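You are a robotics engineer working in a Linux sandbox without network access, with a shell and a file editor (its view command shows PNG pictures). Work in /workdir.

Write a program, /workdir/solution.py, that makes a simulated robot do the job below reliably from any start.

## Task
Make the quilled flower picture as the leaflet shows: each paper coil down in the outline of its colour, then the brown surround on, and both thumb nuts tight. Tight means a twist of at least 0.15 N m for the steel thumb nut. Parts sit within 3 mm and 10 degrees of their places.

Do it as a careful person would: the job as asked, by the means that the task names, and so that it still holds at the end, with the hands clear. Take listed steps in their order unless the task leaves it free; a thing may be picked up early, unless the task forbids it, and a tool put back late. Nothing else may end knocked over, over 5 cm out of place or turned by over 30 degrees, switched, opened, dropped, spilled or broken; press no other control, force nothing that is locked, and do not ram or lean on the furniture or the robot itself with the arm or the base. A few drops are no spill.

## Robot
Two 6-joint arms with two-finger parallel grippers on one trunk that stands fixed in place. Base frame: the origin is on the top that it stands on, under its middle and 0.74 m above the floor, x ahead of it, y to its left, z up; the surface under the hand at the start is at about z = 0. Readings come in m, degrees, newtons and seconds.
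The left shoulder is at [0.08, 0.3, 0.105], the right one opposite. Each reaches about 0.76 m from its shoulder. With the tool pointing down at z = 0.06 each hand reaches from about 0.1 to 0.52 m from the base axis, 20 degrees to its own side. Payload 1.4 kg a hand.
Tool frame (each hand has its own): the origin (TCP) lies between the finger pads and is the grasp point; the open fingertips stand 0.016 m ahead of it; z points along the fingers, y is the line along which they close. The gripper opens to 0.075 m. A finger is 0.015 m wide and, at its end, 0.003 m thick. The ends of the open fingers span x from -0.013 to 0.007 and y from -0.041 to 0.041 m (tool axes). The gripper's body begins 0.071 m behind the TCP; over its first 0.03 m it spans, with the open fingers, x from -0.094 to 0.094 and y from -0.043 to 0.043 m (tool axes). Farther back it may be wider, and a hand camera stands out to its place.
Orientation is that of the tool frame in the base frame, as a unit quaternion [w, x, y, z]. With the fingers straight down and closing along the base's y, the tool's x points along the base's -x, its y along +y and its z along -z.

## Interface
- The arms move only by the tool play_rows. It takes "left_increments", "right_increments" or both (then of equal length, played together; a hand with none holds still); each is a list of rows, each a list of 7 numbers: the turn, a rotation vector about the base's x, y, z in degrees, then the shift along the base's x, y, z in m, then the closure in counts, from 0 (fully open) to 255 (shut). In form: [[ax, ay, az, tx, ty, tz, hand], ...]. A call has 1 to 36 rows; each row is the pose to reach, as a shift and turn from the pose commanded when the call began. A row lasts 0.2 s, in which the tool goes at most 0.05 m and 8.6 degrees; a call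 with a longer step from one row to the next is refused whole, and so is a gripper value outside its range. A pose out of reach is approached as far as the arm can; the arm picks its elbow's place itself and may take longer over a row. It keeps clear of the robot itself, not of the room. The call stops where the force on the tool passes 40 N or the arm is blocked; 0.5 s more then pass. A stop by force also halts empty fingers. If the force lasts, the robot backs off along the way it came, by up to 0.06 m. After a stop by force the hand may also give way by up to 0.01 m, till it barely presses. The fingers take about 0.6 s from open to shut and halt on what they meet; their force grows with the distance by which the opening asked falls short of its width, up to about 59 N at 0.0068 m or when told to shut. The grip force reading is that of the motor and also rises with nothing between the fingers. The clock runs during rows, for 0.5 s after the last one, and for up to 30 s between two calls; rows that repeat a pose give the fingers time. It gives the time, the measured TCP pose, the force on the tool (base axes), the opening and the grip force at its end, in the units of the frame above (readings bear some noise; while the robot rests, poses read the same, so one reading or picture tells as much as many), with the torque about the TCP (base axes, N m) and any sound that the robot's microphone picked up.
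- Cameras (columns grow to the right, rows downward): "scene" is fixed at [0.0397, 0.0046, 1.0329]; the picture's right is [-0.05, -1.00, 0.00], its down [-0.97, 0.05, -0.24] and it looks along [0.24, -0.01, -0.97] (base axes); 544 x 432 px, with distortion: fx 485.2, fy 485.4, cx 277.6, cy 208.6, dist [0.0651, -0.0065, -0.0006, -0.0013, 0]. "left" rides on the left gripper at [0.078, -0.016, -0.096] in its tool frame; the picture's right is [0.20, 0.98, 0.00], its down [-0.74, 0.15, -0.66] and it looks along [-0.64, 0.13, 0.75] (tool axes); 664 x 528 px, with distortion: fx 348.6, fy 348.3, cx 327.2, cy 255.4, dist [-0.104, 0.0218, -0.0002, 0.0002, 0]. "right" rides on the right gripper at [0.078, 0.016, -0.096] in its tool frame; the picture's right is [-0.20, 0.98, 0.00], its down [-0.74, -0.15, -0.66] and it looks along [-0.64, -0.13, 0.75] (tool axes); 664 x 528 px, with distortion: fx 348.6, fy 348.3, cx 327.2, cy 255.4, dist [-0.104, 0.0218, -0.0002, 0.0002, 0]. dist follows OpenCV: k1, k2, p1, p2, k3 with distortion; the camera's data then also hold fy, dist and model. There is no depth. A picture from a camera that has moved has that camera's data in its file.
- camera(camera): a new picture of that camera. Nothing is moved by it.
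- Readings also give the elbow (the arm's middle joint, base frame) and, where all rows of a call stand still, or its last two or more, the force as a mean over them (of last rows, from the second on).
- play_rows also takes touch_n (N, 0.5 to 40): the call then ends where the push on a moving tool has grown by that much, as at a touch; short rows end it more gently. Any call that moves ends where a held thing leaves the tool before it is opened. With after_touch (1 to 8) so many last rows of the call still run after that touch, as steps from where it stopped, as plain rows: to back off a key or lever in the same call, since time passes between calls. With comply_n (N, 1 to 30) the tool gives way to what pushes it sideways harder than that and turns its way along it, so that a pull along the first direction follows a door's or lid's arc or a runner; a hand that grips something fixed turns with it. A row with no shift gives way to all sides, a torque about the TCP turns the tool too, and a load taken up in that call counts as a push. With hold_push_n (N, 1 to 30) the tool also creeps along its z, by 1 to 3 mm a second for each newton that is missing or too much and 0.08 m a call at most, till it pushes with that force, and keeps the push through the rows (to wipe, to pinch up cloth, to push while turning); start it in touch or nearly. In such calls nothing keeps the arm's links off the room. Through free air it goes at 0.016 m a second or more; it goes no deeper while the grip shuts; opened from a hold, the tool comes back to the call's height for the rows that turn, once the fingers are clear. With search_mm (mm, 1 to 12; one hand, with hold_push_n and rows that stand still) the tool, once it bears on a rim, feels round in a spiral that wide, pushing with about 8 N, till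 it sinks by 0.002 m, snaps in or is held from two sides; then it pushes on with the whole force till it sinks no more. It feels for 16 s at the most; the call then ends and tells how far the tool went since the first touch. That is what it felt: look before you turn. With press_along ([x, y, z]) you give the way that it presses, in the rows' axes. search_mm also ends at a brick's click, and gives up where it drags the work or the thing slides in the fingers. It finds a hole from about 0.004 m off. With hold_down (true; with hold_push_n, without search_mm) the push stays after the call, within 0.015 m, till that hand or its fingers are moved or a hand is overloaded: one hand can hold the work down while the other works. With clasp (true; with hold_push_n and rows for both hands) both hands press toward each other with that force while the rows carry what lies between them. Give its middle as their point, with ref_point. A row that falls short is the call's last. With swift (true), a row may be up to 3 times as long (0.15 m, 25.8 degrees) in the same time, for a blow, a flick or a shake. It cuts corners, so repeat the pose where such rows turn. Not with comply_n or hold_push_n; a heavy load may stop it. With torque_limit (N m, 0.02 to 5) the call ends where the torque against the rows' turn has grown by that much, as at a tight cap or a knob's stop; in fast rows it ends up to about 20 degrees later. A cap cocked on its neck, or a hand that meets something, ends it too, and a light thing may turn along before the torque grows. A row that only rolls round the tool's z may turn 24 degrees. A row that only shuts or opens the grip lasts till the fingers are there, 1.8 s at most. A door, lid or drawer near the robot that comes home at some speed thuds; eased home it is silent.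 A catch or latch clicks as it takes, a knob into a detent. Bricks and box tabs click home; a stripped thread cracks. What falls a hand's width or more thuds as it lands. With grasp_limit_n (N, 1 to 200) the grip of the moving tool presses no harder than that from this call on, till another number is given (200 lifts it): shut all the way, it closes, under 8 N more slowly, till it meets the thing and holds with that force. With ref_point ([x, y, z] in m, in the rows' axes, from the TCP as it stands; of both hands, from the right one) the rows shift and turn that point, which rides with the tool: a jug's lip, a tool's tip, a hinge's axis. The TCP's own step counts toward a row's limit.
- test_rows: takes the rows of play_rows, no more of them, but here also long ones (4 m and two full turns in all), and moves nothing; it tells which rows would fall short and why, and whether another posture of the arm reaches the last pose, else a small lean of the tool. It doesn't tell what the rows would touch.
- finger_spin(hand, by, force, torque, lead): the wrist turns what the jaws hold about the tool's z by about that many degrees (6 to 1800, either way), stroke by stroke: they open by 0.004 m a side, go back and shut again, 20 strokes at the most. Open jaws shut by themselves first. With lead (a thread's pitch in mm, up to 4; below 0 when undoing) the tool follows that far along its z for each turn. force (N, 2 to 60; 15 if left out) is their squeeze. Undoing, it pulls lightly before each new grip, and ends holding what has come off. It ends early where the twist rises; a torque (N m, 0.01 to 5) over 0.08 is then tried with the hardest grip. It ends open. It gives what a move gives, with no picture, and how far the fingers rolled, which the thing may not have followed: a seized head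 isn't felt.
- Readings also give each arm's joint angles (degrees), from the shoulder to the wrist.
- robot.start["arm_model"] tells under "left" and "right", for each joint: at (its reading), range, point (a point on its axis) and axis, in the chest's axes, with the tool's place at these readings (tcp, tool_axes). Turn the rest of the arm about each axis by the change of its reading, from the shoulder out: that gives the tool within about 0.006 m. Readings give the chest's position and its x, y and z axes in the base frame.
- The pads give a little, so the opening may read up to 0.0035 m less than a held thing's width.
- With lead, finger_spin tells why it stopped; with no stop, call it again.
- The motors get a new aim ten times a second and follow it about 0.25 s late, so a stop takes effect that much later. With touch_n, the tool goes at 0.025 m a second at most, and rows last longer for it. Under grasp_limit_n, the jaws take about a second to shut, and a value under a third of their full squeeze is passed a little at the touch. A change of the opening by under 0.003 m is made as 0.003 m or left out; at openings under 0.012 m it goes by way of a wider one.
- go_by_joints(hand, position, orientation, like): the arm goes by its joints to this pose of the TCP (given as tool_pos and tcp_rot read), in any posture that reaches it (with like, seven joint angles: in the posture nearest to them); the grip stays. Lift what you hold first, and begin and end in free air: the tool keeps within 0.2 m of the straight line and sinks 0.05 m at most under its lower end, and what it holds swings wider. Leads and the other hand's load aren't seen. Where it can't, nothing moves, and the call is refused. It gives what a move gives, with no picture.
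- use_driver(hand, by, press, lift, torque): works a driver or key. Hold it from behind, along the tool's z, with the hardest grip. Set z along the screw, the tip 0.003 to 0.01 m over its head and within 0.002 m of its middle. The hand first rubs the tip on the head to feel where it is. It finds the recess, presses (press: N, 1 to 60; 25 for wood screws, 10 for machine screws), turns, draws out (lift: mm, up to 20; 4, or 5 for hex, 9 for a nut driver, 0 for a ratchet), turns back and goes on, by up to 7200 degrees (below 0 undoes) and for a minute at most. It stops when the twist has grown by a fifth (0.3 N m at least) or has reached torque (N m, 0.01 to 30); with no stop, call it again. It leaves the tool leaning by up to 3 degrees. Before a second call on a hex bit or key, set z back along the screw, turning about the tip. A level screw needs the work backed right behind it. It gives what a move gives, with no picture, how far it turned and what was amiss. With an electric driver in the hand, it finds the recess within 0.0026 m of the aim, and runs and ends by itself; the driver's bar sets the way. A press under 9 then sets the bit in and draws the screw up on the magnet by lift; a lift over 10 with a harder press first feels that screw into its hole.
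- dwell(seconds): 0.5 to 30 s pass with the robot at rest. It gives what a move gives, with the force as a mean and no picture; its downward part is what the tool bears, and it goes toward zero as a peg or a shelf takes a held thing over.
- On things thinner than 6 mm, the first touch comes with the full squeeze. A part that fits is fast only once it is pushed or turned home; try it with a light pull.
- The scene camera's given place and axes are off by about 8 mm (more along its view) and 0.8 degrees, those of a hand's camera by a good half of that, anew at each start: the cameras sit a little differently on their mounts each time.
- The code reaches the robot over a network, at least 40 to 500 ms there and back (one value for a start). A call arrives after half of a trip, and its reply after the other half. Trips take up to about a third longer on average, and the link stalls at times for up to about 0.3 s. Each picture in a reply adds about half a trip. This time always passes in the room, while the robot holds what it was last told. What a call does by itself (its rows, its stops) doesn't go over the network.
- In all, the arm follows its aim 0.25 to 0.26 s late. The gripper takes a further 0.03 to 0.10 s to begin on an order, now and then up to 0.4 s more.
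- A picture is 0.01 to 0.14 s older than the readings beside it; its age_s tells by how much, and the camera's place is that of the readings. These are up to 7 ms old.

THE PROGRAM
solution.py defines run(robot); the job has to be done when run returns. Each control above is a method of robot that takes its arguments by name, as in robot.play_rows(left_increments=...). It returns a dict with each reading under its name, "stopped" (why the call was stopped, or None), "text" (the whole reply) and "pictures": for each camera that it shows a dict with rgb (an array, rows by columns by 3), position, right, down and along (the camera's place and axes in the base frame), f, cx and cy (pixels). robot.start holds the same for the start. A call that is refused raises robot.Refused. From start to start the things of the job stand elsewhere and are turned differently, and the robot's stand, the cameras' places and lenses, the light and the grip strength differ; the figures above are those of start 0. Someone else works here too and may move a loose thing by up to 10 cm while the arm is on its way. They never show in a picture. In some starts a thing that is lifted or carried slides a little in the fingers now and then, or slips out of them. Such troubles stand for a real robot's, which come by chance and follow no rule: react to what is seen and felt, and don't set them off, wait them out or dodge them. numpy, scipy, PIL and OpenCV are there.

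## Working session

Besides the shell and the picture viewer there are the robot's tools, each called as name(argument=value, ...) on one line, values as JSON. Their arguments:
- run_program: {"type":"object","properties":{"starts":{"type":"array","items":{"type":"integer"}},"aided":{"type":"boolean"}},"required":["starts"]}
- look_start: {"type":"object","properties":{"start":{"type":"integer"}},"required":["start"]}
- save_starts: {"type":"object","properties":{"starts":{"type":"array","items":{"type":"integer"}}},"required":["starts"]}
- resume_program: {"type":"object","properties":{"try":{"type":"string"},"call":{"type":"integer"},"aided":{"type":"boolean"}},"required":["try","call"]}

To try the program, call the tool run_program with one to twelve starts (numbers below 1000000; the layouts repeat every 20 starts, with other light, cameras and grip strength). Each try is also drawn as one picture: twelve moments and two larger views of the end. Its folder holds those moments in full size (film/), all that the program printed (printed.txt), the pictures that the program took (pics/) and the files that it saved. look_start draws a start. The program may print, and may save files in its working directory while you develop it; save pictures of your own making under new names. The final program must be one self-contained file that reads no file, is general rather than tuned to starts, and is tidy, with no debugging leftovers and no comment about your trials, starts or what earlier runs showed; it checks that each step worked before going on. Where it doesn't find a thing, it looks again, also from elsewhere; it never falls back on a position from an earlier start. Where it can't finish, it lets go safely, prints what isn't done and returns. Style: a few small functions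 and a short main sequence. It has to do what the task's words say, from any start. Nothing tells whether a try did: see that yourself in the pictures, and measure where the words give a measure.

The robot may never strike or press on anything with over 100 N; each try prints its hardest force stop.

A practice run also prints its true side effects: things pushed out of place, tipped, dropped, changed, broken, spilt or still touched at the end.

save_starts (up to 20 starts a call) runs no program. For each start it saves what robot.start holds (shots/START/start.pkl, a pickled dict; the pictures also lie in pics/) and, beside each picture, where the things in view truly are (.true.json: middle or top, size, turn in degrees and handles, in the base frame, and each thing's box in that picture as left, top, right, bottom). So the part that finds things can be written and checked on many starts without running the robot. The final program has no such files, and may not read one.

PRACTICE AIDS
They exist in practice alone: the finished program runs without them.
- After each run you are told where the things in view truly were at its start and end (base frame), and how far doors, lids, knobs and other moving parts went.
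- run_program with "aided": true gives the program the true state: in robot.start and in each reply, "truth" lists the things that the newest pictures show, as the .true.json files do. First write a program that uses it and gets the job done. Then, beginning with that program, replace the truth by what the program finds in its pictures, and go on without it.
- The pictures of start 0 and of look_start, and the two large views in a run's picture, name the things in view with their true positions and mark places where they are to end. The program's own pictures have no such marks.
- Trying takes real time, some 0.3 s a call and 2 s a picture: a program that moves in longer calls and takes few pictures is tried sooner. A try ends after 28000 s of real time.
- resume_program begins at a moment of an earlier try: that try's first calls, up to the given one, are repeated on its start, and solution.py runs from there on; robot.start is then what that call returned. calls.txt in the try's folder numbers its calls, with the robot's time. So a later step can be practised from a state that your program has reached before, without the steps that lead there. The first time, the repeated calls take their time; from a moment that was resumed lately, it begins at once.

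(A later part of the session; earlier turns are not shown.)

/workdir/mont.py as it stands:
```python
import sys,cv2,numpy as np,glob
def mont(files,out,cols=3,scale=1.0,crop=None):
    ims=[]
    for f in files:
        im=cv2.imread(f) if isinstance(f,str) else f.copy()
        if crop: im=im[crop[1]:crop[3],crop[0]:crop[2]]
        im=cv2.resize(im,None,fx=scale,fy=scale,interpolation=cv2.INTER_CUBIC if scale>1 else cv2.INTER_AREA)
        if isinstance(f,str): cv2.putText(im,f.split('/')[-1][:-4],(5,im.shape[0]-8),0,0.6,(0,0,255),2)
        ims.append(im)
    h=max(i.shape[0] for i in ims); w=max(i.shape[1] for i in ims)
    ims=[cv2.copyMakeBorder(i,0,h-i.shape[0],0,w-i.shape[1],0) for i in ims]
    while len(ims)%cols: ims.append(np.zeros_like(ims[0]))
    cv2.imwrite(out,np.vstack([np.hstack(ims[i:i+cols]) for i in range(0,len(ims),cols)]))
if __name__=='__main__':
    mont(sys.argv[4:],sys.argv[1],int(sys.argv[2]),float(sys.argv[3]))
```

```bash
cd /workdir; cat tr.py show.py replay.py ed.py; ls runs runs/012_start2
```

```text
import pickle, sys, numpy as np
def trace(folder,name,a,b):
    L=pickle.load(open(folder+'/log.pkl','rb'))
    pc=np.array([t for t in L[0][2]['truth'] if t['name']=='picture panel'][0]['centre'])*1000; pc[2]=0
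    last=None
    for i,(n,k,r) in enumerate(L):
        if a<=i<=b and isinstance(r,dict) and n=='camera':
            now=[(np.round(np.array(t['centre'])*1000-pc).astype(int).tolist(),t.get('yaw'),t.get('tilt'),[round(1000*z) for z in t.get('foot_top_z',[])]) for t in r.get('truth',[]) if name in t['name']]
            if now!=last: print(i,k['camera'],now)
            last=now
if __name__=='__main__': trace(sys.argv[1],sys.argv[2],int(sys.argv[3]),int(sys.argv[4]))
import sys
from replay import *
from mont import mont
def pics(folder,ids,cols=3,scale=.8,crop=None,out='v/a.png'):
    r=Replay(folder); ims=[]
    for i in ids:
        j=max(k for k in r.files if k<=i); im=cv2.imread(r.files[j])
        if crop: im=im[crop[1]:crop[3],crop[0]:crop[2]].copy()
        cv2.putText(im,str(j),(5,im.shape[0]-6),0,.5,(0,0,255),1); ims.append(im)
    mont(ims,out,cols,scale)
if __name__=='__main__':
    a=sys.argv
    pics(a[1],[int(x) for x in a[2].split(',')],int(a[3]) if len(a)>3 else 3,float(a[4]) if len(a)>4 else .8,[int(x) for x in a[5].split(',')] if len(a)>5 else None)
import pickle, numpy as np, cv2, glob, sys, importlib.util
class Done(BaseException): pass
class Replay:
    replay=True
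    class Refused(Exception): pass
    def __init__(self, folder, stop=10**9):
        self.folder=folder; self.entries=pickle.load(open(folder+'/log.pkl','rb')); self.i=0; self.stop=stop
        files=sorted(f for f in glob.glob(folder+'/pics/*.png') if '/000_' not in f)
        self.files=dict(zip([i for i,e in enumerate(self.entries) if e[0]=='camera'],files))
        self.start=self.reply(0)
    def reply(self,i):
        r=self.entries[i][2]
        if isinstance(r,str): raise self.Refused(r)
        r=dict(r)
        if r.get('pictures'):
            r['pictures']={k:dict(p,rgb=cv2.imread(self.files[i] if i else f'{self.folder}/pics/000_{k}.png')[...,::-1]) for k,p in r['pictures'].items()}
        return r
    def __getattr__(self,name):
        def call(**kw):
            self.i+=1
            if self.i>=len(self.entries) or self.i>self.stop: raise Done()
            n,k,_=self.entries[self.i]
            if n!=name or k.get('camera')!=kw.get('camera'): print('DIVERGED at',self.i,n,name); raise Done()
            return self.reply(self.i)
        return call
def load(path):
    spec=importlib.util.spec_from_file_location('prog',path); m=importlib.util.module_from_spec(spec); spec.loader.exec_module(m); return m
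def upto(folder,stop,path=None,quiet=True):
    """replays and returns (module, frames at the moment of call stop+1)"""
    m=load(path or folder+'/solution.py'); r=Replay(folder,stop)
    import io,contextlib
    try:
        with contextlib.redirect_stdout(io.StringIO() if quiet else sys.stdout): m.run(r)
    except Done as e:
        tb=e.__traceback__; frames={}
        while tb: frames[tb.tb_frame.f_code.co_name]=tb.tb_frame.f_locals; tb=tb.tb_next
        return m,frames
    return m,None
def sub(f,*pairs):
    import glob
    f=glob.glob(f'/workdir/src/{f}_*.py')[0]; s=open(f).read()
    for a,b in zip(pairs[::2],pairs[1::2]):
        assert s.count(a)==1,(f,s.count(a),a)
        s=s.replace(a,b)
    open(f,'w').write(s)
def between(f,a,b,new):
    import glob
    f=glob.glob(f'/workdir/src/{f}_*.py')[0]; s=open(f).read()
    assert s.count(a)==1,(f,s.count(a),a)
    i=s.index(a); j=s.index(b,i+1) if b else len(s)
    open(f,'w').write(s[:i]+new+s[j:])
runs:
002_start1
003_start0
004_start0
005_start0
005_start12
005_start7
005_start9
006_start12
007_start10
007_start3
007_start4
007_start6
009_start2
009_start3
009_start6
009_start7
010_start3
010_start8
011_start10
011_start2
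011_start4
011_start7
012_start10
012_start2
012_start4
012_start7

runs/012_start2:
calls.txt
ckpt_121.txt
ckpt_20.txt
ckpt_43.txt
film
film.png
log.pkl
pics
printed.txt
solution.py
```

```bash
cd /workdir && cat runs/012_start2/printed.txt | cut -c1-190 | head -150
```

```text
[4] surround [ 0.5 -0.2  0.6  0.7  0.3  0.3]
[26] teal right final 0 [158.3 -97.   24.2] 0 tilt 0
[29] in hand 0.99 [ -0.6  -0.4   0.    0.    0.  -12.2] free 0.99 [-0.9 -0.3  1.6  0.7  1.7 11.6] at [-2.3 -0.4 16.5] 17.2
[32] in hand 0.97 [ 0.   0.   0.  -0.  -0.   1.4] free 0.97 [-1.2 -0.3  1.9  0.3  1.1 -3.3] at [-2.3 -0.3 16.5] 17.2
[32]   off [ 1.5 -0.4 21.  -0.1  0.   0. ] [1.7, 3.0, -0.2]
[34] in hand 0.97 [-0.   0.   0.  -0.  -0.   1.7] free 0.97 [-1.1 -0.3  1.7  0.2  1.2 -4.2] at [-2.3 -0.3 16.5] 17.2
[34]   off [ 0.  -2.5 13.1 -0.2  0.   0. ] [-0.6, -1.0, -0.1]
[36] in hand 0.97 [ 0.   0.   0.  -0.  -0.   3.3] free 0.97 [-1.2 -0.3  1.8  0.3  1.2 -6.1] at [-2.3 -0.3 16.5] 17.2
[36]   off [ 0.5 -0.5 10.   0.1 -0.1  0. ] [0.3, -0.3, 1.4]
[38] in hand 0.97 [-0.  -0.   0.  -0.  -0.   3.6] free 0.97 [-1.2 -0.4  2.   0.2  1.7 -6.3] at [-2.3 -0.3 16.5] 17.2
[38]   off [ 0.5 -0.5  9.1 -0.  -0.1 -0. ] [-2.1, -4.2, 0.4]
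[40] in hand 0.97 [-0.  -0.   0.  -0.  -0.   0.8] free 0.97 [-1.7 -0.4  2.6  0.3  1.5 -3.4] at [-2.3 -0.3 16.5] 17.2
[40]   off [ 0.5  0.7  0.8  0.1 -0.2 -0. ] [0.6, 1.1, 1.3]
[43]   seated 0.99 [-0.   0.1  0.   0.   0.  22.1] [ 1.1  0.7 -2.7 -1.2  1.  12.9]
[43] left [ -0.  103.   12.7] [ -0.  103.   12.7   0.    0.    0. ]
[47] surround 0.61 366 [-0.5  1.3 -0.6 -0.7 -0.3 -0.5] [0.6 0.7 0.  0.  0.  0.5]
[53] opening 23.2
[55]   hole 0.98 [0.9 0.3]
[55]   in hand 0.56 134 [ 0.3 -0.6  0.2]
[57]   hole 0.98 [0.  0.1]
[57]   in hand 0.71 132 [-1.  -1.   0.1]
[59]   hole 0.97 [-0. -0.]
[59]   in hand 0.53 133 [ 0.4  0.9 -0.2]
[59] stage 0 0 [-0.5  0.9  1.3] [0.4 0.9 1.7] [-0.1, -0.6, -0.6] [-0.5 -0.2 -0.1]
[61]   hole 0.98 [-0.  0.]
[61]   in hand 0.58 132 [-0.3 -0.2  0.1]
[61] stage 0 0 [-0.5  1.9 -0.7] [ 0.7  1.9 -2. ] [2.2, -0.6, -0.6] [-0.5 -0.2 -0.1]
[63]   hole 0.97 [0. 0.]
[63]   in hand 0.64 133 [-1.7 -1.7  0.4]
[63] stage 0 0 [-0.   0.4 -0.5] [-1.6  0.3 -7.9] [-2.9, 2.3, -1.2] [-0.5 -0.2 -0.1]
[65]   hole 0.97 [-0.  0.]
[65]   in hand 0.41 135 [1.7 0.2 0.5]
[65] stage 0 0 [ 0.7 -1.3 -0.6] [-1.7 -1.   4.8] [-3.2, -0.4, -1.1] [-0.6 -0.2 -0.1]
[67]   hole 0.97 [-0.  0.]
[67]   in hand 0.58 132 [-1.9 -0.3 -0.4]
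[67] stage 0 1 [ 1.3  1.2 -0.1] [ 2.7  1.1 -6.1] [-2.6, 1.3, -1.0] [-0.6 -0.1 -0.1]
[69]   hole 0.97 [-0.   0.1]
[69]   in hand 0.41 135 [-0.8 -1.2  0.1]
[69] stage 0 1 [-0.8 -0.4 -0.7] [-1.4 -0.5 -4.5] [-4.2, -0.6, -1.8] [-0.6 -0.1 -0.1]
[71]   hole 0.96 [-0. -0.]
[71]   in hand 0.56 132 [ 3.3  2.7 -0.1]
[71] stage 0 1 [ 0.2 -0.5 -0.3] [ 1.   0.2 11. ] [-3.2, 0.6, -0.6] [-0.6 -0.1 -0.2]
[73]   hole 0.97 [-0.2  0.2]
[73]   in hand 0.67 133 [-1.8 -1.7  0.1]
[73] stage 0 2 [-0.4  1.  -0.2] [-0.2  0.9 -6.7] [1.4, 0.7, -1.5] [-0.6 -0.1 -0.1]
[75]   hole 0.96 [-0.1  0. ]
[75]   in hand 0.43 133 [0.9 1.1 0.3]
[75] stage 0 2 [-0.2 -2.   0. ] [-0.9 -1.9  2.7] [-1.2, 0.2, -0.4] [-0.6 -0.1 -0.1]
[77]   hole 0.97 [-0.  0.]
[77]   in hand 0.66 134 [-2.3 -1.4 -0.2]
[77] stage 0 2 [0.3 0.8 0.1] [ 2.1  0.6 -8.4] [-0.3, 0.3, -1.1] [-0.6 -0.1 -0.2]
[79]   hole 0.96 [-0.   0.1]
[79]   in hand 0.5 135 [ 1.6 -0.1  0.2]
[79] stage 0 2 [ 0.2 -1.4  0.3] [-0.6 -1.1  6.4] [-2.6, 1.3, -1.0] [-0.7 -0.1 -0.1]
[81]   hole 0.96 [-0.   0.1]
[81]   in hand 0.62 133 [-1.4 -0.9 -0. ]
[81] stage 0 3 [ 1.1  1.3 -0.4] [ 1.   1.2 -4.7] [1.9, -0.6, -1.0] [-0.7 -0.1 -0.1]
[83]   hole 0.95 [-0.  0.]
[83]   in hand 0.38 134 [0.8 1.4 0. ]
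[83] stage 0 3 [-0.3 -1.   0.2] [-1.1 -0.8  3.5] [-0.6, -0.4, -0.9] [-0.6 -0.1 -0.1]
[85]   hole 0.96 [0. 0.]
[85]   in hand 0.6 134 [-1.3 -1.3 -0.1]
[85] stage 0 4 [-0.   1.6  0.4] [ 1.1  1.5 -4.1] [2.7, -1.3, -0.9] [-0.7 -0.1 -0.2]
[87]   hole 0.95 [-0.1 -0. ]
[87]   in hand 0.35 133 [ 1.8 -0.1  0.1]
[87] stage 0 4 [ 0.6 -0.7 -0.2] [-0.2 -0.4  6. ] [-2.1, 1.4, -0.7] [-0.7 -0.1 -0.1]
[89]   hole 0.95 [0.  0.1]
[89]   in hand 0.64 132 [-0.5  1.1 -0.2]
[89] stage 0 5 [0.8 1.3 0.1] [ 2.4  1.2 -1.4] [-1.6, 1.8, -2.2] [-0.7 -0.1 -0.2]
[91]   hole 0.96 [ 0. -0.]
[91]   in hand 0.6 133 [ 0.4  0.4 -0.1]
[91] stage 0 5 [-0.9  0.4 -0.6] [-0.6  0.4 -0. ] [3.4, 0.1, -1.1] [-0.7 -0.1 -0.2]
[93]   hole 0.96 [-0.  0.]
[93]   in hand 0.6 133 [-0.8 -1.   0.2]
[93] stage 0 5 [-0.3 -0.1 -0.3] [-1.1 -0.2 -3.2] [0.9, 0.5, -2.1] [-0.7 -0.1 -0.1]
[95]   hole 0.96 [0. 0.]
[95]   in hand 0.36 133 [-0.5 -0.4 -0. ]
[95] stage 0 5 [-0.1 -1.   0.2] [-1.6 -1.1 -2.7] [-2.8, -0.2, -1.5] [-0.7 -0.1 -0.2]
[97]   hole 0.95 [-0. -0.]
[97]   in hand 0.45 135 [-1.5 -0.8 -0.1]
[97] stage 0 5 [ 0.8 -0.   0.4] [ 2.1 -0.1 -5.2] [-2.9, 0.7, -2.3] [-0.7 -0.1 -0.2]
[99]   hole 0.95 [-0.   0.1]
[99]   in hand 0.48 134 [ 4.3  3.7 -0.2]
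[99] stage 0 5 [-0.1 -0.1  0.1] [ 2.4  1.  15.1] [0.1, -1.1, 0.4] [-0.7 -0.1 -0.2]
[101]   hole 0.97 [-0.3  0.3]
[101]   in hand 0.69 133 [-1.8 -1.8  0.3]
[101] stage 0 6 [-0.8  1.4  0.3] [-1.5  1.3 -5.9] [2.7, 0.0, -0.7] [-0.7 -0.1 -0.2]
[103]   hole 0.97 [-0.1  0. ]
[103]   in hand 0.52 133 [-0.6 -0.6  0.3]
[103] stage 0 6 [-0.  -1.8  0.2] [-2.  -1.9 -2.3] [-2.3, 1.2, -1.4] [-0.7 -0.1 -0.2]
[105]   hole 0.96 [0. 0.]
[105]   in hand 0.54 134 [-0.2  0.1 -0.3]
[105] stage 0 6 [-0.9  0.1 -1.1] [ 0.4  0.  -1.7] [2.0, -1.2, -0.1] [-0.7 -0.1 -0.2]
[107]   hole 0.96 [-0.  0.]
[107]   in hand 0.52 134 [-0.1  0.  -0.1]
[107] stage 0 6 [-0.8  0.1 -1.1] [ 0.8  0.1 -1.9] [-1.1, -0.8, -1.9] [-0.7 -0.1 -0.2]
[109]   hole 0.96 [-0. -0.]
[109]   in hand 0.41 134 [-1.3 -1.2  0. ]
[109] stage 0 6 [ 0.1 -0.1 -0.3] [ 0.2 -0.2 -4.4] [-2.5, 0.3, -2.2] [-0.7 -0.1 -0.2]
[111]   hole 0.93 [0.1 0. ]
[111]   in hand 0.44 133 [ 0.7 -0.3 -0. ]
[111] stage 1 6 [-0.1  0.7  0.8] [0.5 0.9 3.5] [-3.8, 0.6, -1.1] [-0.7 -0.1 -0.2]
[113]   hole 0.94 [-0.1  0. ]
[113]   in hand 0.53 132 [ 2.5  3.2 -0.1]
[113] stage 0 7 [1.6 0.2 0.4] [ 2.1  0.9 11.7] [-1.6, 2.1, -1.3] [-0.7 -0.1 -0.2]
[115]   hole 0.97 [-0.1  0.1]
[115]   in hand 0.68 133 [-1.5 -1.7  0.2]
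[115] stage 0 8 [-0.9  0.2  0.6] [-2.8  0.1 -4.3] [3.3, -1.2, -0.7] [-0.7 -0.  -0.2]
[117]   hole 0.97 [-0.  0.]
[117]   in hand 0.51 133 [-2.1 -1.5 -0.2]
[117] stage 0 8 [ 0.1 -1.5  0.7] [ 0.6 -1.6 -6.6] [-2.7, 0.3, -0.9] [-0.7 -0.1 -0.1]
[121] surround 0.34 375 [ 4.1 -0.4  8.3  0.9 -2.7  0.9] [1.8 0.7 1.4 1.  1.3 0.6]
[121]   laid [ 4.1 -0.4  8.3  0.9 -2.7  0.9]
[126] steel left final 0 [194.6 104.9  22.5] 0 tilt 0
[130] in hand 0.98 [ 0.9  0.3  0.   0.  -0.  13.3] free 0.99 [  4.2  -1.   -5.6   0.2  -1.2 -15.8] at [ 0.1  0.3 12.3] 23.4
[134] in hand 0.99 [-0.  -0.   0.   0.  -0.   1.6] free 1.0 [ 3.5 -0.8 -4.7 -0.3 -1.1 -1.3] at [ 0.1  0.3 12.3] 23.4
[136] in hand 0.91 [-0.7  0.1  0.   0.  -0.   1.7] free 0.96 [ 5.  -1.1 -7.1 -0.4 -3.2 -1.6] at [-0.6  0.4 12.3] 23.4
[136]   off 2.5 [-1.3  1.1  8.3 -0.6  0.  -0.1] [1.8, 3.1, 23.2]
[138] in hand 0.94 [ 0.   0.1  0.   0.  -0.   1.7] free 0.98 [ 3.7 -1.  -5.7 -0.1 -5.  -0.5] at [-0.6  0.5 12.3] 23.4
[138]   off 2.5 [-1.5  0.8  8.2 -0.6 -0.1 -0.1] [1.8, 6.0, 23.6]
[140] in hand 0.96 [-0.1 -0.1  0.   0.   0.   1.7] free 0.98 [ 3.4 -0.8 -5.3 -0.5 -5.1 -2. ] at [-0.6  0.4 12.3] 23.4
[140]   off 2.5 [-1.5  0.4  8.2 -0.4 -0.1 -0.1] [1.7, 5.9, 24.0]
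[142] in hand 0.96 [-0.1  0.   0.   0.  -0.   1.7] free 0.98 [ 2.7 -0.7 -4.5 -0.3 -5.6 -2.3] at [-0.7  0.5 12.3] 23.4
[142]   off 2.5 [-1.4  0.1  8.2 -0.3  0.  -0.1] [0.9, 7.2, 27.0]
[144] in hand 0.97 [-0.  -0.   0.   0.   0.   1.7] free 0.98 [ 3.1 -0.8 -4.8 -0.4 -5.1 -3.6] at [-0.7  0.4 12.3] 23.4
[144]   off 2.5 [-1.4 -0.3  8.1 -0.4  0.1 -0.1] [0.2, 7.6, 30.2]
[146] in hand 0.94 [ 0.  -0.   0.   0.   0.   1.8] free 0.97 [ 5.1 -1.1 -7.  -0.6 -2.3 -3.7] at [-0.7  0.4 12.3] 23.4
[146]   off 2.5 [-1.6 -0.6  8.1 -0.6  0.2 -0. ] [0.6, 5.0, 33.4]
[148] in hand 0.93 [ 0.  -0.   0.   0.   0.   1.8] free 0.97 [ 5.2 -1.1 -7.1 -0.3 -2.5 -2.9] at [-0.7  0.4 12.3] 23.4
[148]   off 2.5 [-1.7 -1.   8.1 -0.7  0.3  0. ] [2.9, 4.4, 35.3]
[150] in hand 0.95 [-0.   0.   0.   0.   0.   1.8] free 0.97 [ 5.4 -1.2 -7.2 -0.3 -1.9 -2. ] at [-0.7  0.5 12.3] 23.4
[150]   off 2.5 [-1.8 -1.4  8.1 -0.5  0.1  0. ] [2.7, 7.0, 36.2]
[151] the left arm stopped: stopped in row 2 (left hand): the force on the tool passed its limit at 41 N (the readings are from after the stop); the commanded pose is now the measured one
[158] steel left final 0 [ -5.3 106.   61.4] 0 tilt 0
[162] in hand 0.99 [-2.7  0.8  0.   0.   0.   2.7] free 1.0 [ 7.  -1.1 -8.4 -3.   3.9 -2.9] at [-1.9  0.8 16.2] 24.6
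[164] in hand 0.99 [-0.   0.   0.   0.  -0.   0.7] free 1.0 [ 5.5 -0.8 -6.7 -2.8  2.4 -2.1] at [-1.9  0.8 16.2] 24.6
[166] in hand 0.99 [ 0.  -0.   0.  -0.   0.   0.4] free 1.0 [ 5.  -0.7 -6.2 -2.8  2.3 -1.9] at [-1.9  0.8 16.2] 24.6
[166]   off 2.5 [-2.3  1.7  3.6  0.4  0.4  0.2] [2.3, 3.7, 20.2]
[168] in hand 0.99 [-0.   0.   0.  -0.  -0.   0.6] free 1.0 [ 5.1 -0.7 -6.3 -2.8  2.1 -2.2] at [-1.9  0.8 16.2] 24.6
[168]   off 2.5 [-1.9  1.2  3.4  0.2  0.3  0.2] [1.2, 4.9, 22.9]
[170] in hand 0.99 [ 0.  -0.   0.  -0.  -0.   0.5] free 1.0 [ 5.1 -0.7 -6.3 -2.9  2.  -2.3] at [-1.9  0.8 16.2] 24.6
[170]   off 2.5 [-1.4  0.5  3.2  0.1  0.2  0.1] [1.1, 5.8, 22.7]
[172] in hand 0.99 [-0.   0.   0.  -0.  -0.   0.7] free 1.0 [ 5.3 -0.8 -6.6 -2.9  1.8 -2.9] at [-1.9  0.9 16.2] 24.6
[172]   off 2.5 [-0.9 -0.   3.   0.  -0.   0. ] [1.6, 6.2, 22.7]
[174] in hand 0.99 [-0.   0.   0.  -0.  -0.   0.3] free 1.0 [ 5.5 -0.8 -6.8 -2.8  2.7 -2.3] at [-1.9  0.9 16.2] 24.6
[174]   off 2.5 [-0.4 -0.6  2.8 -0.1 -0.   0. ] [1.4, 4.6, 24.2]
[176] in hand 0.92 [ 0.1 -0.1  0.  -0.  -0.   1.6] free 0.98 [ 6.2 -0.9 -8.1 -2.8 -0.  -4.4] at [-1.9  0.8 16.2] 24.6
[176]   off 2.5 [ -2.8   0.1 -10.8   0.5   1.3  -0.2] [-1.0, 1.4, 0.8]
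[178] in hand 0.71 [ 0.2 -0.4  0.   0.  -0.   0.9] free 0.98 [ 6.  -0.6 -8.2 -2.7 -0.1 -4.2] at [-1.7  0.4 16.2] 24.6
[178]   off 2.5 [ 0.6 -0.8 -7.4  0.4  0.3 -0.3] [0.2, -0.3, -1.7]
```

```bash
cd /workdir && python show.py runs/012_start2 55,63,71,99,113,121 3 0.8; python tr.py runs/012_start2 surround 43 122 | cut -c1-120 | head -40
```

```text
43 right [([0, 265, 30], -90.0, 0, [24, 36])]
55 left [([2, 267, 67], -90.0, 0, [60, 74])]
57 left [([1, 3, 69], -90.0, 1, [60, 77])]
59 left [([0, 0, 67], -90.0, 3, [54, 80])]
61 left [([1, 1, 64], -89.0, 2, [53, 76])]
63 left [([0, 0, 65], -90.0, 2, [53, 76])]
65 left [([1, -1, 68], -90.0, 4, [50, 85])]
67 left [([3, 1, 66], -89.0, 3, [51, 81])]
69 left [([0, -1, 68], -89.0, 5, [49, 87])]
71 left [([2, 0, 70], -89.0, 6, [47, 92])]
73 left [([1, 0, 64], -89.0, 2, [52, 77])]
75 left [([1, -2, 68], -89.0, 4, [50, 85])]
77 left [([3, 0, 66], -89.0, 3, [52, 81])]
79 left [([1, -2, 71], -89.0, 6, [50, 92])]
81 left [([3, 1, 67], -89.0, 5, [48, 87])]
83 left [([1, -1, 70], -89.0, 6, [48, 93])]
85 left [([2, 1, 69], -89.0, 5, [49, 89])]
87 left [([2, -1, 70], -89.0, 6, [47, 94])]
89 left [([3, 1, 68], -89.0, 5, [48, 88])]
91 left [([1, 0, 67], -89.0, 5, [48, 87])]
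93 left [([1, -1, 67], -89.0, 4, [49, 86])]
95 left [([1, -2, 69], -89.0, 5, [49, 89])]
97 left [([3, -1, 70], -89.0, 6, [48, 93])]
99 left [([2, 0, 73], -89.0, 8, [46, 99])]
101 left [([0, 1, 66], -89.0, 3, [52, 79])]
103 left [([1, -2, 68], -89.0, 5, [50, 87])]
105 left [([1, 0, 68], -89.0, 6, [47, 89])]
109 left [([1, -1, 70], -89.0, 6, [48, 91])]
111 left [([1, 1, 66], -89.0, 8, [38, 93])]
113 left [([3, 0, 72], -89.0, 7, [47, 98])]
115 left [([-1, 0, 67], -90.0, 3, [52, 82])]
117 left [([1, -2, 70], -89.0, 5, [50, 90])]
121 left [([1, -3, 58], -89.0, 0, [52, 64])]
```

View /workdir/v/a.png

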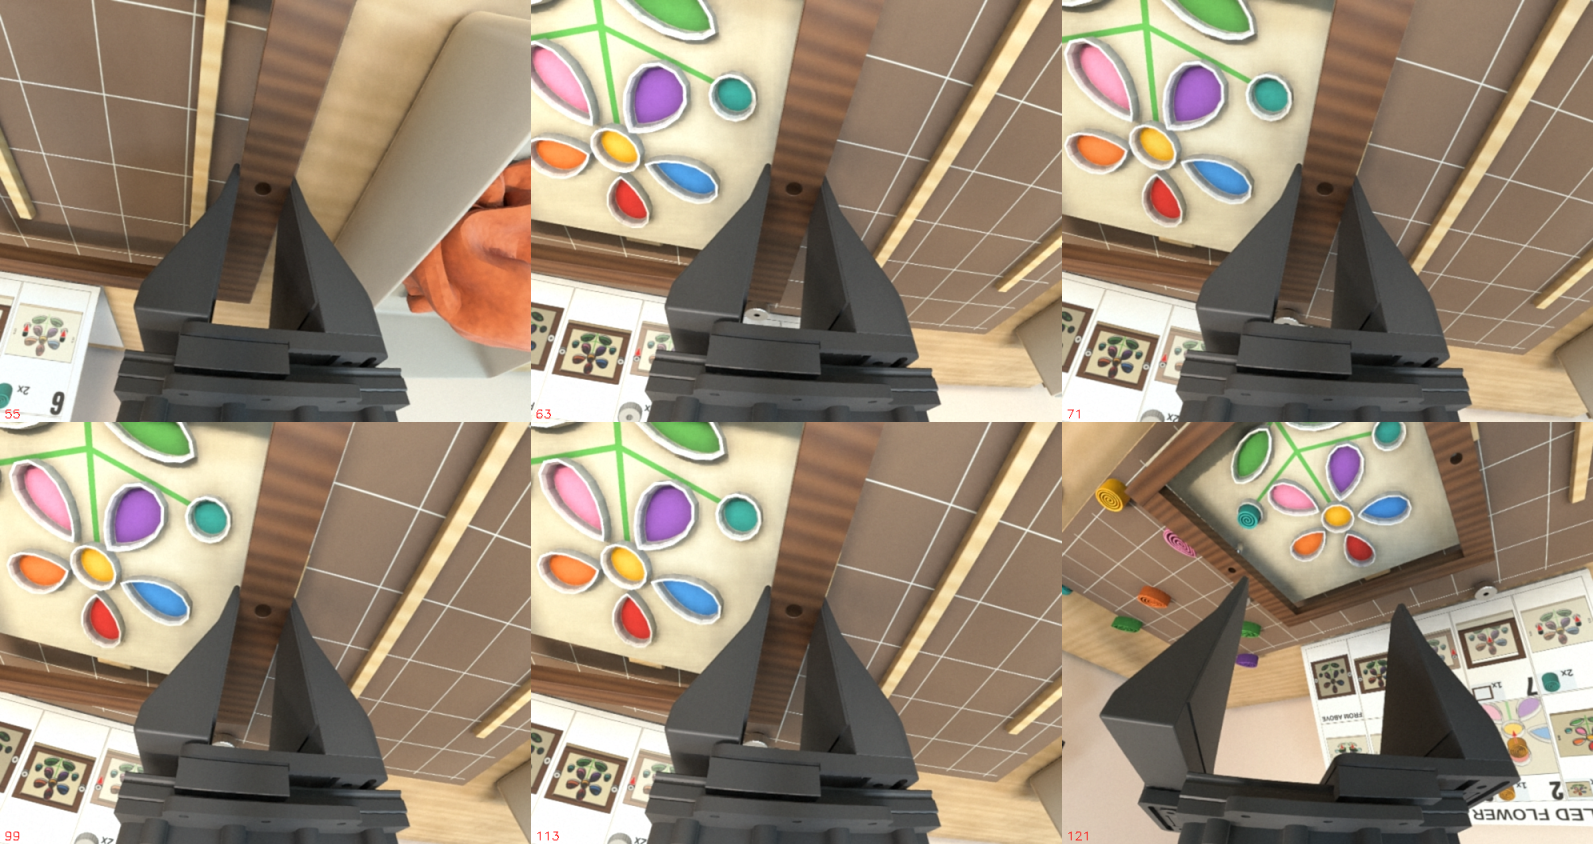

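```bash
cd /workdir && for s in 7 10 4; do echo == $s; grep -v "hole " runs/012_start$s/printed.txt | sed -n '/^\[4[0-9]\] \(left\|right\) /,/laid\|Trace/p' | cut -c1-150 | head -50; python tr.py runs/012_start$s surround 43 100 | cut -c1-120 | head -22; done
```

```text
== 7
[46] left [  0.  103.   12.7] [  0.  103.   12.7   0.    0.  180. ]
[48] surround 0.64 379 [-0.7  2.2 -0.7 -0.6 -0.  -0.5] [0.7 0.6 0.  0.  0.  0.5]
[54] opening 23.3
[56]   in hand 0.54 200 [-0.3  0.3 -0. ]
[58]   in hand 0.5 198 [-0.   0.3  0.1]
[60]   in hand 0.46 199 [-0.  -0.1  0. ]
[60] stage 0 0 [-0.3 -0.9  1.2] [-0.3 -0.9  0.2] [0.2, 1.6, -0.3] [-0.3  0.  -0.1]
[62]   in hand 0.52 200 [-0.   0.1 -0. ]
[62] stage 0 0 [-0.7 -1.1 -0.7] [-0.4 -1.1 -1. ] [2.2, -0.6, -1.5] [-0.3  0.  -0. ]
[64]   in hand 0.52 199 [ 0. -0. -0.]
[64] stage 0 0 [-0.5 -1.2 -0.5] [-0.3 -1.2 -0.9] [-1.4, 0.5, -1.8] [-0.2  0.  -0. ]
[66]   in hand 0.47 199 [ 0.1 -0.5 -0.3]
[66] stage 0 0 [ 0.3 -1.7 -0.1] [-0.7 -1.6 -1.2] [-0.2, 0.1, -0.6] [-0.3  0.  -0.1]
[68]   in hand 0.48 196 [-0.1  0.4  0.3]
[68] stage 0 0 [-0.8 -1.   0.2] [-0.6 -1.   0. ] [-1.7, 1.6, -2.3] [-0.2  0.  -0. ]
[70]   in hand 0.44 199 [ 0.1 -0.   0.1]
[70] stage 0 0 [-0.2 -0.6 -0.4] [ 0.1 -0.6 -0.5] [-4.6, 2.8, -2.5] [-0.3 -0.  -0.1]
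[72]   in hand 0.48 199 [ 0.1 -0.3 -0.1]
[72] stage 1 0 [ 0.5  0.4 -0.1] [-0.5  0.4 -1.3] [4.0, -1.2, 0.0] [-0.3  0.  -0. ]
[74]   in hand 0.56 198 [-0.1  0.1 -0.1]
[74] stage 2 0 [-0.7  0.5 -0.5] [0.3 0.5 1.8] [3.5, -3.0, -1.3] [-0.3  0.   0. ]
[76]   in hand 0.57 198 [ 0.1 -0.2  0. ]
[76] stage 3 0 [-0.1  0.8 -0.4] [0.7 0.8 0.5] [2.6, -1.9, 0.6] [-0.3 -0.   0. ]
[78]   in hand 0.55 198 [0. 0. 0.]
[78] stage 3 0 [-0.1  0.8 -0.4] [0.8 0.8 0.5] [2.2, -1.8, -0.9] [-0.3 -0.1  0. ]
[80]   in hand 0.54 198 [-0.  -0.1 -0.3]
[80] stage 3 0 [-0.1 -0.5  0.3] [-1.4 -0.5  0.4] [-1.9, 0.8, -2.0] [-0.3 -0.1  0. ]
[82]   in hand 0.48 196 [-0.  0. -0.]
[82] stage 3 0 [-0.1 -0.2  0.1] [-0.3 -0.2  0.3] [-1.8, 1.3, -1.5] [-0.3 -0.   0. ]
[84]   in hand 0.58 196 [-0.6  0.5  0.3]
[84] stage 4 0 [-0.   0.7  2.5] [0.9 0.7 5.2] [3.4, -5.6, 4.5] [-0.3 -0.1  0.1]
[86]   in hand 0.5 197 [-0.1  0.3  0.1]
[86] stage 3 1 [ 0.3  0.6 -2.5] [ 1.5  0.6 -0.9] [-0.5, -0.2, -2.0] [-0.4 -0.1  0. ]
[88]   in hand 0.56 198 [ 0.3 -0.9 -0.4]
[88] stage 3 1 [ 0.5 -0.5 -0.4] [-1.4 -0.5 -1.2] [2.1, -2.6, -0.4] [-0.4 -0.1  0. ]
[90]   in hand 0.52 195 [-0.  -0.  -0.1]
[90] stage 3 1 [ 0.7 -0.1  0.4] [-0.2 -0.1 -0.8] [-2.6, 2.2, -1.6] [-0.4 -0.1  0. ]
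[92]   in hand 0.58 195 [0. 0. 0.]
[92] stage 4 1 [ 0.6 -0.   3.8] [-0.3 -0.   2.2] [3.2, -2.7, 6.9] [-0.4 -0.1  0. ]
[94]   in hand 0.48 195 [-0.   0.1  0.1]
[94] stage 3 2 [0.6 0.4 0.1] [0.3 0.4 0.2] [-2.3, 0.7, -2.3] [-0.4 -0.1  0. ]
[96]   in hand 0.56 197 [-0.2  0.6  0.2]
[96] stage 4 2 [0.1 0.9 3.8] [1.1 0.9 5.4] [4.6, -3.1, 7.5] [-0.4 -0.1  0.1]
[98]   in hand 0.49 197 [-0.1 -0.1  0. ]
[98] stage 3 3 [-0.3  0.9 -2.4] [ 1.   0.9 -1.2] [1.4, -1.1, 0.9] [-0.4 -0.1  0.1]
[100]   in hand 0.52 198 [ 0.  -0.1  0.1]
[100] stage 3 3 [-0.2  0.6 -1. ] [ 1.6  0.6 -0.2] [-1.8, 0.6, -1.8] [-0.5 -0.1  0.1]
[102]   in hand 0.48 199 [-0.   0.2 -0. ]
[102] stage 3 3 [-0.7  0.5 -0.5] [ 0.1  0.5 -0.1] [-2.7, 1.0, -2.4] [-0.5 -0.1  0.1]
[104]   in hand 0.49 200 [ 0.  -0.1  0. ]
43 left [([0, 265, 30], -90.0, 0, [24, 36])]
56 left [([1, 264, 67], -90.0, 0, [60, 74])]
58 left [([2, -1, 70], -90.0, 1, [60, 79])]
60 left [([0, -1, 64], -90.0, 1, [55, 74])]
62 left [([-1, -1, 63], -90.0, 2, [53, 73])]
64 left [([0, -1, 63], -90.0, 2, [53, 73])]
66 left [([0, -1, 63], -90.0, 1, [54, 73])]
68 left [([-1, -1, 64], -90.0, 2, [54, 74])]
70 left [([0, 0, 63], -90.0, 2, [53, 74])]
72 left [([0, 1, 56], -89.0, 2, [45, 67])]
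74 left [([0, 1, 50], -90.0, 0, [43, 57])]
76 left [([0, 1, 48], -90.0, 0, [42, 55])]
80 left [([0, 0, 49], -90.0, 0, [42, 55])]
82 left [([0, 0, 48], -90.0, 0, [42, 55])]
84 left [([1, 1, 45], -90.0, 1, [38, 53])]
86 left [([1, 1, 46], -90.0, 1, [39, 53])]
88 left [([0, 0, 47], -90.0, 1, [39, 56])]
90 left [([1, 0, 48], -90.0, 1, [40, 56])]
92 left [([1, 0, 45], -90.0, 1, [37, 52])]
94 left [([1, 1, 48], -90.0, 0, [41, 55])]
96 left [([1, 1, 46], -90.0, 0, [40, 52])]
98 left [([0, 1, 46], -90.0, 1, [39, 54])]
== 10
[44] left [ -0.  103.   12.7] [ -0.  103.   12.7   0.    0.    0. ]
[48] surround 0.78 341 [-0.7  0.6 -1.9 -0.6 -0.3 -0.4] [0.7 0.5 0.  0.  0.  0.4]
[54] opening 23.4
[56]   in hand 0.69 137 [ 0.3 -0.3  0.1]
[58]   in hand 0.69 136 [-0.4 -0.3 -0.1]
[60]   in hand 0.7 135 [ 0.4  0.7 -0.2]
[60] stage 0 0 [-0.3  1.7 -0.2] [ 0.8  1.6 -1.4] [-2.0, 0.4, -1.2] [-0.3 -0.3 -0.1]
[62]   in hand 0.67 137 [-0.1 -0.3  0.1]
[62] stage 0 0 [-0.4  1.2 -0.7] [ 0.5  1.2 -1.4] [2.1, -0.8, -0.6] [-0.3 -0.3 -0.1]
[64]   in hand 0.67 136 [-0. -0.  0.]
[64] stage 0 0 [-0.4  1.2 -0.7] [ 0.3  1.1 -1.4] [2.9, -1.3, -0.6] [-0.4 -0.3 -0.1]
[66]   in hand 0.69 136 [ 0.   0.1 -0. ]
[66] stage 0 0 [-0.8  0.4 -0.7] [-0.1  0.4 -1.3] [1.7, 0.2, -0.5] [-0.4 -0.3 -0.1]
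[68]   in hand 0.71 136 [-0.  -0.1  0. ]
[68] stage 0 0 [-0.3 -0.7  0.4] [-1.4 -0.7  0.7] [-2.7, 2.5, -1.7] [-0.4 -0.3 -0.1]
[70]   in hand 0.71 136 [-0. -0.  0.]
[70] stage 0 0 [ 0.1 -0.8  1. ] [-1.1 -0.8  1.4] [-3.8, 2.1, -2.3] [-0.5 -0.3 -0.1]
[72]   in hand 0.71 136 [ 0.   0.1 -0.1]
[72] stage 0 0 [-0.5 -0.5 -0.4] [-1.6 -0.5  0.1] [-4.7, 3.1, -2.1] [-0.5 -0.3 -0.1]
[74]   in hand 0.7 136 [-0. -0.  0.]
[74] stage 0 0 [-0.8 -0.4 -0.3] [-0.9 -0.4  0.1] [-0.1, -0.1, -1.3] [-0.5 -0.3 -0.1]
[76]   in hand 0.68 136 [-0.  -0.1  0. ]
[76] stage 0 0 [ 0.1 -0.6  0.3] [ 0.1 -0.6  0.6] [-2.5, 1.5, -1.0] [-0.5 -0.3 -0.1]
[78]   in hand 0.65 136 [-0.2  0.1 -0. ]
[78] stage 1 0 [0.5 0.7 0.6] [ 1.4  0.7 -1.5] [1.0, -0.6, 0.0] [-0.5 -0.2 -0.1]
[80]   in hand 0.66 137 [ 0.5 -0.1 -0.1]
[80] stage 2 0 [ 0.7 -0.5  2. ] [ 2.2 -0.4  8.8] [-2.3, 3.5, 0.7] [-0.5 -0.2 -0.1]
[82]   in hand 0.61 135 [0.1 0.  0.1]
[82] stage 1 1 [-0.4 -0.3 -1.4] [-1.3 -0.4 -2.9] [2.1, -1.4, -1.6] [-0.6 -0.2 -0.1]
[84]   in hand 0.76 136 [-0.1  0.1 -0.1]
[84] stage 2 1 [0.4 0.2 0.5] [0.4 0.2 0.1] [-2.6, 1.7, -2.1] [-0.6 -0.2 -0.1]
[86]   in hand 0.75 135 [ 0. -0.  0.]
[86] stage 3 1 [0.1 0.  1.3] [-0.1  0.   0.9] [0.0, 0.8, 0.2] [-0.6 -0.2 -0.1]
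[88]   in hand 0.61 135 [ 0.1 -0.   0.3]
[88] stage 4 1 [-0.4 -0.  -0.3] [-2.  -0.  -0.7] [2.0, -1.0, 1.1] [-0.5 -0.2 -0.1]
[90]   in hand 0.57 137 [-0.4 -0.1 -0.7]
[90] stage 5 1 [-0.6 -0.5  0.2] [ 1.4 -0.5 -1.2] [-3.2, 2.5, 0.7] [-0.5 -0.2 -0.1]
[94] surround 0.72 377 [ 0.5 -0.4  0.1 -0.1 -0.1  0.3] [1.  1.  1.1 0.9 0.8 0.7]
[94]   laid [ 0.5 -0.4  0.1 -0.1 -0.1  0.3]
44 right [([0, 265, 30], -90.0, 0, [24, 36])]
56 left [([3, 267, 67], -90.0, 0, [60, 74])]
58 left [([1, 3, 69], -90.0, 1, [61, 78])]
60 left [([1, 1, 63], -90.0, 1, [53, 72])]
62 left [([1, 1, 63], -90.0, 1, [54, 72])]
64 left [([0, 1, 63], -90.0, 1, [54, 72])]
66 left [([0, 0, 63], -90.0, 1, [54, 72])]
68 left [([0, -1, 65], -90.0, 2, [55, 74])]
70 left [([0, -1, 65], -90.0, 2, [56, 75])]
72 left [([-1, -1, 64], -90.0, 2, [54, 74])]
74 left [([0, -1, 64], -90.0, 2, [54, 74])]
76 left [([1, -1, 65], -90.0, 2, [55, 74])]
78 left [([1, 0, 56], -90.0, 2, [46, 67])]
80 left [([2, -1, 55], -90.0, 2, [45, 65])]
82 left [([0, -1, 54], -90.0, 2, [44, 65])]
84 left [([1, 0, 50], -90.0, 0, [43, 57])]
86 left [([0, 0, 49], -90.0, 0, [42, 56])]
88 left [([0, 0, 41], -90.0, 1, [34, 49])]
90 left [([0, -1, 35], -90.0, 0, [28, 42])]
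94 left [([0, -1, 34], -90.0, 0, [28, 40])]
== 4
[43] left [ -0.  103.   12.7] [ -0.  103.   12.7   0.    0.    0. ]
[47] surround 0.8 356 [ 0.3  0.3 -1.9 -0.5 -0.1 -0.4] [0.7 0.5 0.  0.  0.  0.4]
[53] opening 23.3
[55]   in hand 0.48 140 [ 0.4 -0.5  0.3]
Traceback (most recent call last):
43 right [([0, 265, 30], -90.0, 0, [24, 36])]
55 left [([2, 268, 65], -90.0, 1, [58, 72])]
```

```bash
cd /workdir && cat exp1.py; cat runs/010_start3/printed.txt | cut -c1-170 | head -50; cat t33.py t34.py
```

```text
def run(robot):
    bench = Bench(robot)
    bench.surround = pose((0, 265, 30))
    bench.measure_room()
    rng = np.random.default_rng(1)
    for arm, y in zip(bench.arms, (102, -102)):
        bench.take(arm)
        arm.travel(pose((0, y, 90), 30 * Z) @ DOWN, bench.ground(), 30)
        for k in range(12):
            tw = np.r_[rng.normal(size=3) * (1, 1, 1) * (1, 3)[k % 2] + (0, 0, (-8, -2, -2, 12)[k % 4]), rng.normal(size=3) * .3]
            n = int(norm(tw[:3]) / 4) + 1
            arm.play(np.outer(np.arange(1, n + 1) / n, tw))
            for _ in range(7):
                arm.play(np.zeros((1, 6)))
[199] cpu 1 robot time 235.9
import pickle, sys, numpy as np, quill as q
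from scipy.spatial.transform import Rotation as R
np.set_printoptions(suppress=True,linewidth=220,precision=2)
def series(folder,side):
    L=pickle.load(open(folder+'/log.pkl','rb')); root=q.pose((60,300*(1 if side=='left' else -1),105)); out=[]
    def read(r):
        w,x,y,z=r[side+'_tcp_rot']; return q.pose(1000*np.array(r[side+'_tool_pos']),R.from_quat([x,y,z,w]).as_rotvec(degrees=True))
    def J(r):
        j=np.delete(r[side+'_joint angles'],2)
        return j*(-1,1,1,1,-1,-1)+(0,0,0,0,180,0) if side=='left' else j
    cmd=read(L[0][2])
    for i,(n,k,r) in enumerate(L):
        if n=='play_rows' and side+'_increments' in k and isinstance(r,dict):
            rows=np.array(k[side+'_increments']); C=q.nudge(cmd,np.c_[rows[:,3:6]*1000,rows[:,:3]])
            path=q.joints_for(np.linalg.inv(root)@np.r_[cmd[None],C])[0]; cmd=C[-1]
            rd=read(r); out.append((i,path,q.joints_for(np.linalg.inv(root)@rd)[0],q.gap(cmd,rd),np.array(r[side+'_ft_force']),J(r)))
            if r['stopped']: cmd=rd
    return out
if __name__=='__main__':
    S=series(sys.argv[1],sys.argv[2]); last=None
    for i,path,rd,g,f,j in S:
        if int(sys.argv[3])<=i<=int(sys.argv[4]):
            print(i,'dcmd',path[-1]-path[0],'dread',rd-last if last is not None else None,'err',rd-path[-1],g[:3].round(1))
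        last=rd
from replay import *
import io,contextlib
folder=sys.argv[1]; a,b=int(sys.argv[2]),int(sys.argv[3])
m=load(folder+'/solution.py'); r=Replay(folder,b); out=[]
np.set_printoptions(suppress=True,linewidth=220,precision=2)
old=m.Arm.play
def play(self,reads,**o):
    aim,read,tool=self.aim,self.read,self.tool; old(self,reads,**o)
    if r.i>=a: out.append((r.i,self.side,'aim-read',m.gap(read,aim)[:3],'step',m.gap(aim,reads[-1])[:3],'read-target',m.gap(reads[-1],self.read)[:3],'pass',self.state[54:57],'tool',self.tool[:3,3]))
m.Arm.play=play
oldp=m.Arm.picture
def picture(self):
    read=self.read; v=oldp(self)
    if r.i>=a: out.append((r.i,'   picture moved read by',m.gap(read,self.read)))
    return v
m.Arm.picture=picture
try:
    with contextlib.redirect_stdout(io.StringIO()): m.run(r)
except Done: pass
for o in out: print(*o)
```

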